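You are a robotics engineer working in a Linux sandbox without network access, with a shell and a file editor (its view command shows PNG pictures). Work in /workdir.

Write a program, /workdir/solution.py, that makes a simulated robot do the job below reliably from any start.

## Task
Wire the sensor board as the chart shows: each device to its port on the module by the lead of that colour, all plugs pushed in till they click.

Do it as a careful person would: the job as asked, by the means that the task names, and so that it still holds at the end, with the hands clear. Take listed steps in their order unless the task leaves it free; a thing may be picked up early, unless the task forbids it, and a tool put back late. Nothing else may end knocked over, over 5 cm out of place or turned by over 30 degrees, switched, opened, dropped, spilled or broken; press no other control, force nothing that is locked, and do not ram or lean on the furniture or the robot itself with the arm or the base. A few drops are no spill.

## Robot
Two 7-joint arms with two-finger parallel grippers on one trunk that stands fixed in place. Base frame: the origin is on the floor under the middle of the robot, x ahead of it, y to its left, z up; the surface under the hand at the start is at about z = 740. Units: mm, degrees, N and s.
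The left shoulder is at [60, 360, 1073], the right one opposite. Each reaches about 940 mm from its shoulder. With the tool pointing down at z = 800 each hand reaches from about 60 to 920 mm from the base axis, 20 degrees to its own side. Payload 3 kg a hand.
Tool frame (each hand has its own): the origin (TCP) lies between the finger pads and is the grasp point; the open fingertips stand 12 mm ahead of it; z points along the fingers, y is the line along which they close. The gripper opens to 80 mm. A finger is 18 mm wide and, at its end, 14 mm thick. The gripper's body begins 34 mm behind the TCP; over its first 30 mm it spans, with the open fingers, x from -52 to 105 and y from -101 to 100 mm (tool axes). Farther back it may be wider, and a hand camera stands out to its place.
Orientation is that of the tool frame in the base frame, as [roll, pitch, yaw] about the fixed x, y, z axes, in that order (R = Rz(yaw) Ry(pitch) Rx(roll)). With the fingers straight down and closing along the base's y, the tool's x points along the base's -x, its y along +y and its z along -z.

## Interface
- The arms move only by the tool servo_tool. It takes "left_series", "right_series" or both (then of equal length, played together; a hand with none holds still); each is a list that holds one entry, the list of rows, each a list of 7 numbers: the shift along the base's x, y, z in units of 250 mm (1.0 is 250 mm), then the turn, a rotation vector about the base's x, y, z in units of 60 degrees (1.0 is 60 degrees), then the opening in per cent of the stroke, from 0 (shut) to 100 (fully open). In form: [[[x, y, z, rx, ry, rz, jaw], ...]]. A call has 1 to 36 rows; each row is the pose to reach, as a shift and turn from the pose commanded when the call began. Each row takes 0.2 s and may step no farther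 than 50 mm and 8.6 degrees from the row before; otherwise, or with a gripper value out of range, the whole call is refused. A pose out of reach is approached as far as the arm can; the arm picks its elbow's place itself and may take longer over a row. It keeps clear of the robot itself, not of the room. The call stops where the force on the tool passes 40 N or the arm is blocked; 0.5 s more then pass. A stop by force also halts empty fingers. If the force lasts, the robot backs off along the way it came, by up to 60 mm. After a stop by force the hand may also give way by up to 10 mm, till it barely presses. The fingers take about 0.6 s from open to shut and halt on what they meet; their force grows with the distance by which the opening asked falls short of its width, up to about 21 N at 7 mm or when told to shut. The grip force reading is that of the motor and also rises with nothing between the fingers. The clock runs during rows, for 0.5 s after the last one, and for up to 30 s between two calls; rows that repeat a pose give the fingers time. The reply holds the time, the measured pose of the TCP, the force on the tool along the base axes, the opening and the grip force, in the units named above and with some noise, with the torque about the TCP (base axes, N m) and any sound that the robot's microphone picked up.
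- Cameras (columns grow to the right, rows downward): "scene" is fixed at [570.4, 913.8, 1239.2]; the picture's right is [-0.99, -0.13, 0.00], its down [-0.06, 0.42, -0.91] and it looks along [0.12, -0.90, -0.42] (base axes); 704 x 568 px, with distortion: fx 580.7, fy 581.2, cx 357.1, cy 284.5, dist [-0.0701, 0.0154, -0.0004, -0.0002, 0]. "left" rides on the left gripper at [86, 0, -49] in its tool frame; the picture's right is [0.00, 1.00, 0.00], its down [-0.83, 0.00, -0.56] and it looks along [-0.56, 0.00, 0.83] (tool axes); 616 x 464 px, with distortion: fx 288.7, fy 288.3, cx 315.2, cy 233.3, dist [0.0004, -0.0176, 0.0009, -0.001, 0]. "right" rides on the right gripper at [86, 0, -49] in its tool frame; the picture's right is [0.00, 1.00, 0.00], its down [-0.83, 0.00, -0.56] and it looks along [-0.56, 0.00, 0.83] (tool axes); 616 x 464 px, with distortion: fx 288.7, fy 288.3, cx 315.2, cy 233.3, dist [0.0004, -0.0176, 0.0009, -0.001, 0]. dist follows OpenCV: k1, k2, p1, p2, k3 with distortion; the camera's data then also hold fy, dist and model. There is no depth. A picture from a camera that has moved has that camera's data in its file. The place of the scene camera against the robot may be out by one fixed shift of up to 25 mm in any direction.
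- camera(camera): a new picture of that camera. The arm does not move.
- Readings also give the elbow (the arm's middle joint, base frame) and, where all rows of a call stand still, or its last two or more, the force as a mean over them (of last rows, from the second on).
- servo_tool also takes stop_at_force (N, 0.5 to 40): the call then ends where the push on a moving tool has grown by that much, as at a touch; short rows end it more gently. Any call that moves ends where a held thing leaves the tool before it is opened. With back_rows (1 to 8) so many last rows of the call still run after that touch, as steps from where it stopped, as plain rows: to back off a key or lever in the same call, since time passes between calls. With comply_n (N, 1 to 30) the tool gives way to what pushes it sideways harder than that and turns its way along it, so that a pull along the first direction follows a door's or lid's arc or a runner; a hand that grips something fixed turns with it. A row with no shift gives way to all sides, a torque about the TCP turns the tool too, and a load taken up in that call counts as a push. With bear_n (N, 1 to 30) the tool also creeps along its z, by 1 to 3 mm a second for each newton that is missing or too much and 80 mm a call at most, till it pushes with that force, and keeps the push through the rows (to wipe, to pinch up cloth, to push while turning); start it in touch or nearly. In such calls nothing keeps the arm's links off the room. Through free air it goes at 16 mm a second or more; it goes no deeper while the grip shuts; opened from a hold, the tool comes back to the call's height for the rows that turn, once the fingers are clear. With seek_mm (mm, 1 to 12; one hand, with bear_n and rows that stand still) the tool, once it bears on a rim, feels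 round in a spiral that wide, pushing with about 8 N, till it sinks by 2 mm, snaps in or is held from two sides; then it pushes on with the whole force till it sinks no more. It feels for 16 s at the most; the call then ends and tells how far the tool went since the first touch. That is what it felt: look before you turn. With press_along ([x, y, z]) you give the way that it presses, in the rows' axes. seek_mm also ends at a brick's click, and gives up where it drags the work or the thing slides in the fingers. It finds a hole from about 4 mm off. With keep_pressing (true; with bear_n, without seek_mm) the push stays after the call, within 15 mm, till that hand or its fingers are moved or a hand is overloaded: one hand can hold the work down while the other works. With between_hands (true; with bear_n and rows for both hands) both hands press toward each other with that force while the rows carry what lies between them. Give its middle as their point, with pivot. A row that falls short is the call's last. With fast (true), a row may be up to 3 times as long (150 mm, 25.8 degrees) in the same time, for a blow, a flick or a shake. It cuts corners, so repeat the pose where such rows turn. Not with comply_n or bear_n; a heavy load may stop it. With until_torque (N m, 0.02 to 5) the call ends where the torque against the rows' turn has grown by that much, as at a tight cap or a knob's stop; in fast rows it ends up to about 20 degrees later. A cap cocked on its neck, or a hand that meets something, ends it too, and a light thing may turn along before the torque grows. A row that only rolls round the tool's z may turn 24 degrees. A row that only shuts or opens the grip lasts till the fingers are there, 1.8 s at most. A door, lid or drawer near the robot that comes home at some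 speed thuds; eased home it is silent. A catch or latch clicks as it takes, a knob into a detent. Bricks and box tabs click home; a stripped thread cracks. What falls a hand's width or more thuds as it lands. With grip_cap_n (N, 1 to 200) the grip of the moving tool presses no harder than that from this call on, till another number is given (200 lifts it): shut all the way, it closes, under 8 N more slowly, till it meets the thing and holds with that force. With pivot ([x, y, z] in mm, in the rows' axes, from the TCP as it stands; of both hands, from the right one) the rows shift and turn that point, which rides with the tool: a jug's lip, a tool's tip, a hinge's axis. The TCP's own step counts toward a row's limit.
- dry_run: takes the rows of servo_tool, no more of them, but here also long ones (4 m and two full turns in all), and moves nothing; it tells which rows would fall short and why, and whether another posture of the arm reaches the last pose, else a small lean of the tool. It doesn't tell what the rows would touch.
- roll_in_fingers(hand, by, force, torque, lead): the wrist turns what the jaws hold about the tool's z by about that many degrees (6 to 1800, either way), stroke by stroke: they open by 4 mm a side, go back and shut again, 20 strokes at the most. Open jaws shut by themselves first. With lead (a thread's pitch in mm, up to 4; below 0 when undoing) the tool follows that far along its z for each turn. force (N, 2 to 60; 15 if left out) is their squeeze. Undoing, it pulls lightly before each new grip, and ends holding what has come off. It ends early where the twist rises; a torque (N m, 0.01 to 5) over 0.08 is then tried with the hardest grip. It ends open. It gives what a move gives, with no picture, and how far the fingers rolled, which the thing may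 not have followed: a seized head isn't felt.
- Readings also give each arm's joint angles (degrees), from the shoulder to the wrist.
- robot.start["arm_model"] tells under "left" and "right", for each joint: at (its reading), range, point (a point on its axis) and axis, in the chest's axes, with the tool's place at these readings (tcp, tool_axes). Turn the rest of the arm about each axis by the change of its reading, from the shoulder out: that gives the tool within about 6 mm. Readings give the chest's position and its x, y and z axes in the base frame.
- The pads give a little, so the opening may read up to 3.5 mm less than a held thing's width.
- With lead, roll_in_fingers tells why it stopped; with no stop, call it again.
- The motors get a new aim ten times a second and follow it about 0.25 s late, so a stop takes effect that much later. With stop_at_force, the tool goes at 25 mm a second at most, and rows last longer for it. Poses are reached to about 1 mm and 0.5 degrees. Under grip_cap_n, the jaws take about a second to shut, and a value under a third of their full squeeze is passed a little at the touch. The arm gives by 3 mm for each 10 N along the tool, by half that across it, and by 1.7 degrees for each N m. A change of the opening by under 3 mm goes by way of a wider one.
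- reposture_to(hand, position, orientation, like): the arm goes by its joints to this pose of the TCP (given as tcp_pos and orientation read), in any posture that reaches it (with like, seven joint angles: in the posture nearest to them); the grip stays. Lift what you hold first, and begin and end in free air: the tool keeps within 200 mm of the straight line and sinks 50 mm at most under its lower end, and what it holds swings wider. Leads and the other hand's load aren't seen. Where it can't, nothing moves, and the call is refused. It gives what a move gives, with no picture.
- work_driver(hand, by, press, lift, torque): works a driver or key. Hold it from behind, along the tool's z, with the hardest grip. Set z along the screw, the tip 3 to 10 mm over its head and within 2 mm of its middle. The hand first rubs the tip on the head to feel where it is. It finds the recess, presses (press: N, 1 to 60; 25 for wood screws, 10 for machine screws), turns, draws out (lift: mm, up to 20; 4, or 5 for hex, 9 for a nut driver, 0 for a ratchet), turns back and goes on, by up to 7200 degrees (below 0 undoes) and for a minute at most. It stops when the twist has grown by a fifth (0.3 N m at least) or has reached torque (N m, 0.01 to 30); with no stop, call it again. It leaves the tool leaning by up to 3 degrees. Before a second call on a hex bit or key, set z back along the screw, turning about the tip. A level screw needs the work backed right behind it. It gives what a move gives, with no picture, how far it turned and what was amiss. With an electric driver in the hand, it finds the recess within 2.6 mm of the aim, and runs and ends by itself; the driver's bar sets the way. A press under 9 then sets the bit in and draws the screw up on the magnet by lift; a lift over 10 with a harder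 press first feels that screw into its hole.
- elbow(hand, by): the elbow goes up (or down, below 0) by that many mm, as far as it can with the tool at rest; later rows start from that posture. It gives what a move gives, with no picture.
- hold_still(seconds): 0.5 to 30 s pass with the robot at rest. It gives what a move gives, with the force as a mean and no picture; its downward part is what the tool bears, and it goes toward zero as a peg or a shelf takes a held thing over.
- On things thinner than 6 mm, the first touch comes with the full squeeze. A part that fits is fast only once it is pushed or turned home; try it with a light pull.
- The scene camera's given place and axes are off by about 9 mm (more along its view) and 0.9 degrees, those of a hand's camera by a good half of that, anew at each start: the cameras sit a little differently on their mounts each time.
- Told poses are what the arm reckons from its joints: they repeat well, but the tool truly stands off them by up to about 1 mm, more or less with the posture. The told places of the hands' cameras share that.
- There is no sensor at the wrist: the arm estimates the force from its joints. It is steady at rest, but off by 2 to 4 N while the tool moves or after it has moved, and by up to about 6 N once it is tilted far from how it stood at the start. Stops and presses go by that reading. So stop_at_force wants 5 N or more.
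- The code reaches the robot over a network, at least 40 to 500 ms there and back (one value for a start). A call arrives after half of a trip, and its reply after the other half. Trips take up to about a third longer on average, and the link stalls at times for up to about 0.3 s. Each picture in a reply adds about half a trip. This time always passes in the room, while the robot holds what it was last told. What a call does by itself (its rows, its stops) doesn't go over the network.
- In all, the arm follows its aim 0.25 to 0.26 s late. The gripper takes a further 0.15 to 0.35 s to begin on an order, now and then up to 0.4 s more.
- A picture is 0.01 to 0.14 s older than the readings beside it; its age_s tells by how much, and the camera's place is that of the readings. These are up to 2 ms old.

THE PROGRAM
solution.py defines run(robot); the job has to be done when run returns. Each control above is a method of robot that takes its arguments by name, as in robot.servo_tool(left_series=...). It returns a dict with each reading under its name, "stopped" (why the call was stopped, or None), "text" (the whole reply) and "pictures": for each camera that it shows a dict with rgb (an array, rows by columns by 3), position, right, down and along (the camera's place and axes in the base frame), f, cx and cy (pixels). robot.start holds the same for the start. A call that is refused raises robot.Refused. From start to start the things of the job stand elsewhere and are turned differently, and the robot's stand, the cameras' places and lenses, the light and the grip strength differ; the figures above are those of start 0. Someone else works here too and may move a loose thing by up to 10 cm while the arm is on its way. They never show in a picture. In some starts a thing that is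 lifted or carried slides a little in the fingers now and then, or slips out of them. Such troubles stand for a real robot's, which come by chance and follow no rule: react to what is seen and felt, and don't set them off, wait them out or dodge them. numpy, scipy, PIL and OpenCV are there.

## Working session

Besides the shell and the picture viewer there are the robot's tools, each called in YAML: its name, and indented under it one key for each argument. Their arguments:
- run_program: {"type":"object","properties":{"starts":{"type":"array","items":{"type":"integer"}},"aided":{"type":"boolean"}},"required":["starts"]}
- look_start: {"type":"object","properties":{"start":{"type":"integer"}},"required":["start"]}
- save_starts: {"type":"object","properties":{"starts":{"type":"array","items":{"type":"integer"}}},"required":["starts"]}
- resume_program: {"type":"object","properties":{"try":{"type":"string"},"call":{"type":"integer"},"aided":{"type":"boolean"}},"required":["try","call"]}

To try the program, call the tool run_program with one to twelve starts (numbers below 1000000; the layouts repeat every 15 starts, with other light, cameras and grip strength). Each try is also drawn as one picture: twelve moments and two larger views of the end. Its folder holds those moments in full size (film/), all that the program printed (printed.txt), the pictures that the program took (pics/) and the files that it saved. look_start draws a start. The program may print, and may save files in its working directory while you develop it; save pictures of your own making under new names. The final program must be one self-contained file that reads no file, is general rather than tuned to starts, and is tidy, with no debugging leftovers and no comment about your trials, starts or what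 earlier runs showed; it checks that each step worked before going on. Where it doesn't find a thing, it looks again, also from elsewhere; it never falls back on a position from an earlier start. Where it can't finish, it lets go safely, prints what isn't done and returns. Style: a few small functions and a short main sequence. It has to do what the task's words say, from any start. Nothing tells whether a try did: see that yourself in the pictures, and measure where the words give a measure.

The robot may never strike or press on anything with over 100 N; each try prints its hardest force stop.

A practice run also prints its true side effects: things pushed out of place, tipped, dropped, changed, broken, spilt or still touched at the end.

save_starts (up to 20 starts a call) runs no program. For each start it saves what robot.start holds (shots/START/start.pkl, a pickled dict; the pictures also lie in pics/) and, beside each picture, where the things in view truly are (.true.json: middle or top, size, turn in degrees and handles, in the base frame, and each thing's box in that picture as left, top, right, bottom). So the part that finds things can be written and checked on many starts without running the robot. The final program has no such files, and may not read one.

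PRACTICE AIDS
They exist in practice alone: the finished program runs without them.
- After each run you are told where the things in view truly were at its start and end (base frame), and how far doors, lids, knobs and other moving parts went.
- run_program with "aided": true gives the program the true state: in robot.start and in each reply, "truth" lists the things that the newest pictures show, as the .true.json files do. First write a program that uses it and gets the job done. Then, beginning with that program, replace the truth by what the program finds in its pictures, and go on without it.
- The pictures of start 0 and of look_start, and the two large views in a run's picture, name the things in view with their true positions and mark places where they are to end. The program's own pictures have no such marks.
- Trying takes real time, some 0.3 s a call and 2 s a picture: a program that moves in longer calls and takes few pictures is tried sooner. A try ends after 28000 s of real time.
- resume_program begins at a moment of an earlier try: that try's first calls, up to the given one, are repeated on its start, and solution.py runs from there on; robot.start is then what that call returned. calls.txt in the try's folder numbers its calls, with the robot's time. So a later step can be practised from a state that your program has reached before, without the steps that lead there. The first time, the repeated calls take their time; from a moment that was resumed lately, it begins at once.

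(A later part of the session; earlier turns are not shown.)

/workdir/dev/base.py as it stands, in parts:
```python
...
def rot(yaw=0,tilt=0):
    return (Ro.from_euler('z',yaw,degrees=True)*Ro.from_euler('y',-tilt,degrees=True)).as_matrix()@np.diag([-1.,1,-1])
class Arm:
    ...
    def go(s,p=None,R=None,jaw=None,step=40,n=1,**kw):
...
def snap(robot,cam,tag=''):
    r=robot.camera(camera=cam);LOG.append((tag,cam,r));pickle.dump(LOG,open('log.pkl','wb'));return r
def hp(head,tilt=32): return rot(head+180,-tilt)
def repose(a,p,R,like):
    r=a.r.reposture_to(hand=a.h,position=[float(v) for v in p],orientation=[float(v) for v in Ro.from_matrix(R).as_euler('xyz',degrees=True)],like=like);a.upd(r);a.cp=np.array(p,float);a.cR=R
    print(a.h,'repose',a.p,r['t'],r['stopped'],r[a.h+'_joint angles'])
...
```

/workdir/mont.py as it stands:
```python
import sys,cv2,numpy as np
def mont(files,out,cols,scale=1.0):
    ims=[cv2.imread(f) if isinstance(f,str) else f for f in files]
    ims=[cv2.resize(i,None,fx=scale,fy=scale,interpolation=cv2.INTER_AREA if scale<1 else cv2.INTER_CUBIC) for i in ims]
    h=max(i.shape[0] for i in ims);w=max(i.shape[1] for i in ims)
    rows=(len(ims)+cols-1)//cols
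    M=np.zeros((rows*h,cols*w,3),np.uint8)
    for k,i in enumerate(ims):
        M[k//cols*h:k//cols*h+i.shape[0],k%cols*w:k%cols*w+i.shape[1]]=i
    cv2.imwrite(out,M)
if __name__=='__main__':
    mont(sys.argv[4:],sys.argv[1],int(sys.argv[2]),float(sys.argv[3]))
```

run_program:
  starts: [0]

```text
start 0: the program ran to its end; ended at 71 s after 53 calls; force stops 0; side effects: none; picture: runs/006_start0/film.png
truly, at the start (base frame, mm): yellow lead middle [762.0, 215.0, 743.0]; yellow plug middle [797.0, 444.0, 747.0], turned 158.0 degrees; yellow plug middle [708.0, -11.0, 747.0], turned 155.0 degrees; green lead middle [557.0, 108.0, 743.0]; green plug middle [560.0, 340.0, 747.0], turned 166.0 degrees; green plug middle [553.0, -124.0, 747.0], turned 165.0 degrees; purple lead middle [758.0, 74.0, 744.0]; purple plug middle [727.0, 304.0, 747.0], turned 13.0 degrees; purple plug middle [756.0, -158.0, 747.0], turned 179.0 degrees; orange lead middle [601.0, 20.0, 743.0]; orange plug middle [601.0, 252.0, 747.0], turned 155.0 degrees; orange plug middle [599.0, -213.0, 747.0], turned 167.0 degrees; black lead middle [647.0, 84.0, 743.0]; black plug middle [660.0, 316.0, 747.0], turned 164.0 degrees; black plug middle [633.0, -148.0, 747.0], turned 162.0 degrees
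truly, at the end (base frame, mm): yellow lead middle [762.0, 215.0, 743.0]; yellow plug middle [797.0, 444.0, 747.0], turned 158.0 degrees; yellow plug middle [708.0, -11.0, 747.0], turned 155.0 degrees; green lead middle [627.0, 227.0, 766.0]; green plug middle [748.0, 303.0, 790.0], turned 10.0 degrees; green plug middle [748.0, 150.0, 790.0], turned 171.0 degrees; purple lead middle [758.0, 74.0, 744.0]; purple plug middle [727.0, 304.0, 747.0], turned 13.0 degrees; purple plug middle [756.0, -158.0, 747.0], turned 179.0 degrees; orange lead middle [601.0, 20.0, 743.0]; orange plug middle [599.0, -213.0, 747.0], turned 167.0 degrees; black lead middle [647.0, 84.0, 743.0]; black plug middle [660.0, 316.0, 747.0], turned 164.0 degrees; black plug middle [633.0, -148.0, 747.0], turned 162.0 degrees
8, -0.2, 4.7] gap 13.9 21.0 []
   >> []
l [738.  302.8 798.5] -> [739.5 302.8 798.5] ae 0.1  37.0 F [-22.4, 0.2, 4.5] gap 13.9 21.0 []
l [736.5 302.8 798.5] -> [739.4 302.8 798.4] ae 0.2  38.2 F [-16.4, 0.8, 3.2] gap 13.9 20.9 []
l [735.  302.8 798.5] -> [739.4 302.7 798.4] ae 0.2  39.5 F [-13.1, 0.8, 1.5] gap 13.9 21.1 []
l [733.5 302.8 798.5] -> [739.4 302.8 798.4] ae 0.3  40.7 F [-6.6, -0.2, -0.1] gap 13.9 20.8 []
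l [739.4 302.8 798.4] -> [739.6 302.8 798.4] ae 0.1  41.7 F [-24.6, 0.9, 4.1] gap 13.9 21.2 []
l [739.4 302.8 798.4] -> [739.6 302.8 798.5] ae 0.1  43.8 F [-1.7, -0.2, 0.9] gap 27.9 0.1 []
l [709.4 302.8 848.4] -> [717.3 302.6 847.8] ae 0.4  45.1 F [-0.9, 1.1, -0.5] gap 27.9 0.1 []
l [600. 450. 900.] -> [607.7 450.1 900.5] ae 0.5  47.2 F [0.7, -2.0, 0.4] gap 27.9 0.0 []
[-42.0, 17.5, 21.6, 137.5, -62.3, -5.5, -139.6]
r [660.  148.5 860. ] -> [660.1 148.4 860.3] ae 0.4  48.8 F [3.1, -0.7, -2.1] gap 13.9 20.7 []
r [700.  148.5 799. ] -> [700.  148.3 799.8] ae 0.5  50.0 F [3.3, -0.6, -0.3] gap 13.9 21.6 []
[28.1, 63.9, 18.4, 67.1, -62.1, 37.6, -99.9]
r [718.  148.5 799. ] -> [717.8 148.4 799.6] ae 0.5  51.5 F [2.0, -1.9, 0.4] gap 13.9 20.8 []
r [720.5 148.5 799. ] -> [720.4 148.5 798.8] ae 0.5  53.3 F [1.9, -0.4, 0.9] gap 13.9 20.9 []
r [723.  148.5 799. ] -> [722.9 148.6 798.8] ae 0.4  54.5 F [1.9, -0.4, 0.8] gap 13.9 21.0 []
r [725.5 148.5 799. ] -> [726.3 147.9 799. ] ae 0.5  55.7 F [2.0, 0.0, 0.8] gap 13.9 20.9 []
r [728.  148.5 799. ] -> [727.4 148.5 799.2] ae 0.5  57.0 F [-0.4, -0.8, 0.3] gap 13.9 21.3 []
r [730.5 148.5 799. ] -> [729.1 149.6 799.1] ae 0.4  58.2 F [1.3, 2.6, 0.0] gap 13.9 20.4 []
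r [733.  148.5 799. ] -> [731.3 149.8 799.3] ae 0.5  59.4 F [-0.1, 0.8, 0.8] gap 13.9 20.8 []
r [735.5 148.5 799. ] -> [732.7 149.9 799.3] ae 0.5  60.6 F [-2.6, -0.7, 0.4] gap 13.9 21.3 []
r [738.  148.5 799. ] -> [735.2 149.9 799.4] ae 0.5  61.9 F [-3.8, -1.7, 0.1] gap 13.9 20.6 []
r [740.5 148.5 799. ] -> [737.  150.  799.3] ae 0.5  63.1 F [-5.9, -2.2, 0.2] gap 13.9 20.5 ['heard: snap']
r [743.  148.5 799. ] -> [738.4 150.  799.2] ae 0.6  64.3 F [-12.7, -5.3, 0.7] gap 13.9 20.8 []
r [738.4 150.  799.2] -> [738.3 150.  799. ] ae 0.4  65.8 F [1.3, -2.4, -1.0] gap 13.9 20.7 []
r [738.4 150.  799.2] -> [738.3 150.  799. ] ae 0.4  67.3 F [2.3, -1.7, -1.1] gap 27.9 0.2 []
r [708.4 150.  849.2] -> [708.7 149.3 847.3] ae 0.4  68.5 F [4.4, 0.0, -1.5] gap 27.9 0.0 []
r [600. -50. 900.] -> [600.2 -50.1 899.7] ae 0.5  70.5 F [0.6, -1.5, 0.5] gap 27.9 0.0 []
```

```bash
cd /workdir; head -24 runs/006_start0/printed.txt | cut -c1-260; ls runs/006_start0/pics/*.png | tail -12 | sed -n '1p;2p;4p;5p;6p;7p;8p;11p;12p' | xargs python3 mont.py v/a.png 3 0.85
```

```text
left repose [559.7 330.5 879.5] 2.3 None [22.8, 14.9, -11.6, 131.3, -39.6, 48.3, -48.0]
right repose [ 552.9 -115.1  879.7] 4.6 None [22.0, 26.2, 13.0, 112.0, -34.6, 66.7, -34.5]
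l [560. 331. 790.] -> [560.3 330.9 789.9] ae 0.2  6.5 F [0.7, -1.4, 0.3] gap 32.6 0.0 []
l [560. 331. 762.] -> [560.1 330.5 761.9] ae 0.1  8.1 F [0.9, -2.0, -0.9] gap 32.6 0.0 []
l [560.  331.  756.5] -> [560.  330.9 756.5] ae 0.2  9.5 F [0.7, -0.3, -0.3] gap 32.6 0.0 []
l [560.  331.  756.5] -> [559.9 330.9 756.5] ae 0.2  10.9 F [0.7, -0.5, -0.4] gap 13.9 20.9 []
r [ 553. -115.  790.] -> [ 553.2 -114.3  789.8] ae 0.2  13.0 F [2.4, -0.9, -0.3] gap 32.3 0.1 []
r [ 553. -115.  762.] -> [ 552.7 -115.3  761.6] ae 0.1  14.5 F [2.3, 0.9, -0.6] gap 32.3 0.0 []
r [ 553.  -115.   756.5] -> [ 552.8 -114.8  756.5] ae 0.2  15.9 F [3.8, -0.4, -0.9] gap 32.3 0.1 []
r [ 553.  -115.   756.5] -> [ 552.7 -114.9  756.4] ae 0.2  17.4 F [3.9, -0.8, -1.1] gap 13.9 21.3 []
both [569.4 319.5 859.9] 19.6 None [22.3, 18.2, -10.4, 130.2, -42.8, 45.0, -48.6] [0.6, -2.1, -0.1]
both [569.5 -99.9 860.4] 19.6 None [23.2, 30.6, 12.5, 108.3, -37.7, 65.2, -36.5] [3.3, -1.8, -1.0]
both [659.8 302.3 859.4] 23.5 None [12.5, 28.4, -17.4, 120.3, -90.1, -8.5, -88.1] [-1.6, 1.5, 1.6]
both [620.3  20.2 860.3] 23.5 None [23.1, 35.2, 15.7, 105.5, -64.0, 38.8, -73.7] [2.9, -1.6, -2.2]
l [700.  301.4 799. ] -> [699.3 301.9 798.9] ae 0.1  25.2 F [-1.3, 2.8, 0.9] gap 13.9 20.7 []
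l [718.  301.4 799. ] -> [718.6 301.4 799.4] ae 0.1  26.9 F [-0.5, 0.0, 0.7] gap 13.9 21.1 []
l [718.  301.4 799. ] -> [738.3 302.9 798.9] ae 1.0 stopped in row 4 (left hand): it sank and bears again, or is held from two sides; the comm 32.5 F [-1.1, -0.3, 1.5] gap 13.9 21.0 ['the left tool went since the first touch: [6.5, 0.5, 0.3]', 'heard: snap']
   >> ['the left tool went since the first touch: [6.5, 0.5, 0.3]', 'heard: snap', 'stopped in row 4 (left hand): it sank and bears again, or is held from two sides; the commanded pose is now the measured one']
l [738.3 302.9 798.9] -> [739.5 302.8 798.5] ae 0.7  35.8 F [-24.8, -0.2, 4.7] gap 13.9 21.0 []
   >> []
l [738.  302.8 798.5] -> [739.5 302.8 798.5] ae 0.1  37.0 F [-22.4, 0.2, 4.5] gap 13.9 21.0 []
l [736.5 302.8 798.5] -> [739.4 302.8 798.4] ae 0.2  38.2 F [-16.4, 0.8, 3.2] gap 13.9 20.9 []
l [735.  302.8 798.5] -> [739.4 302.7 798.4] ae 0.2  39.5 F [-13.1, 0.8, 1.5] gap 13.9 21.1 []
l [733.5 302.8 798.5] -> [739.4 302.8 798.4] ae 0.3  40.7 F [-6.6, -0.2, -0.1] gap 13.9 20.8 []
```

View /workdir/v/a.png

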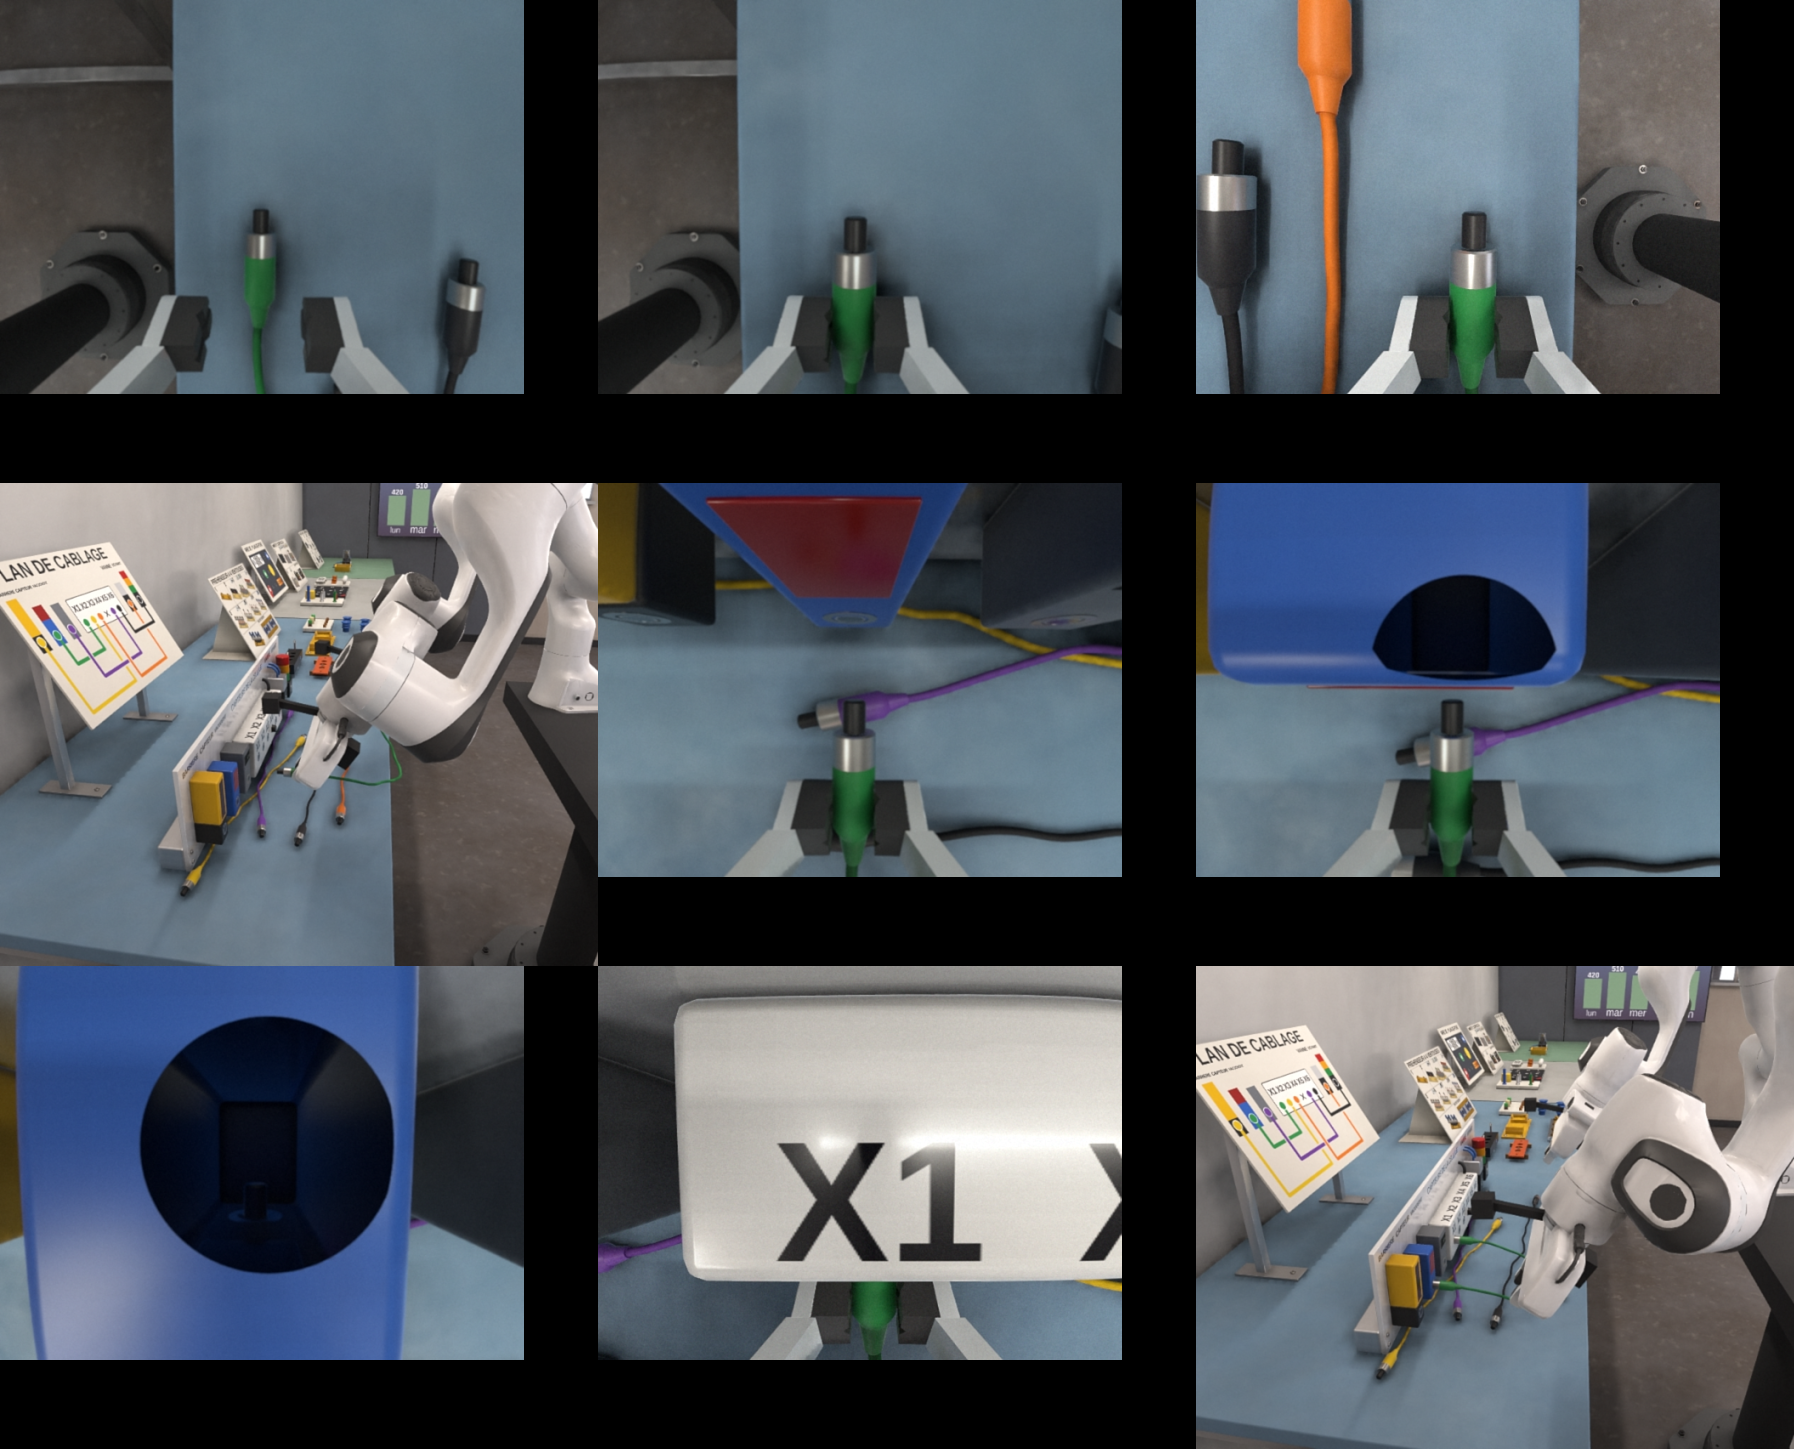

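```bash
cd /workdir; cat > dev/e6.py <<'E'
def run(robot):
    L=Arm(robot,'left');Q=Arm(robot,'right')
    for a,yc,s in ((Q,-90,-1),(L,230,1)):
        for k,(p,yaw,tilt) in enumerate([((600,yc,930),0,10),((680,yc,850),0,25),((670,yc-90*s,860),40*s,15),((670,yc+90*s,860),-40*s,15),((700,yc,930),0,-10)]):
            a.go(p,rot(yaw,tilt));snap(robot,a.h,'cal%d'%k)
        if a is L:
            a.go((760,130,1090),rot(0,42));snap(robot,a.h,'chart')
        a.go((600,yc+100*s,1000),rot(-40*s,0))
        repose(a,(590,yc,860),hp(0,42),[25,35,-15,115,-5,10,-160]);snap(robot,a.h,'cal5')
        a.go((585,80+180*s,960),hp(0));snap(robot,a.h,'home')
        if a is Q:a.go((585,-300,960))
E
cat dev/base.py dev/e6.py > solution.py
```

```text
(no output)
```

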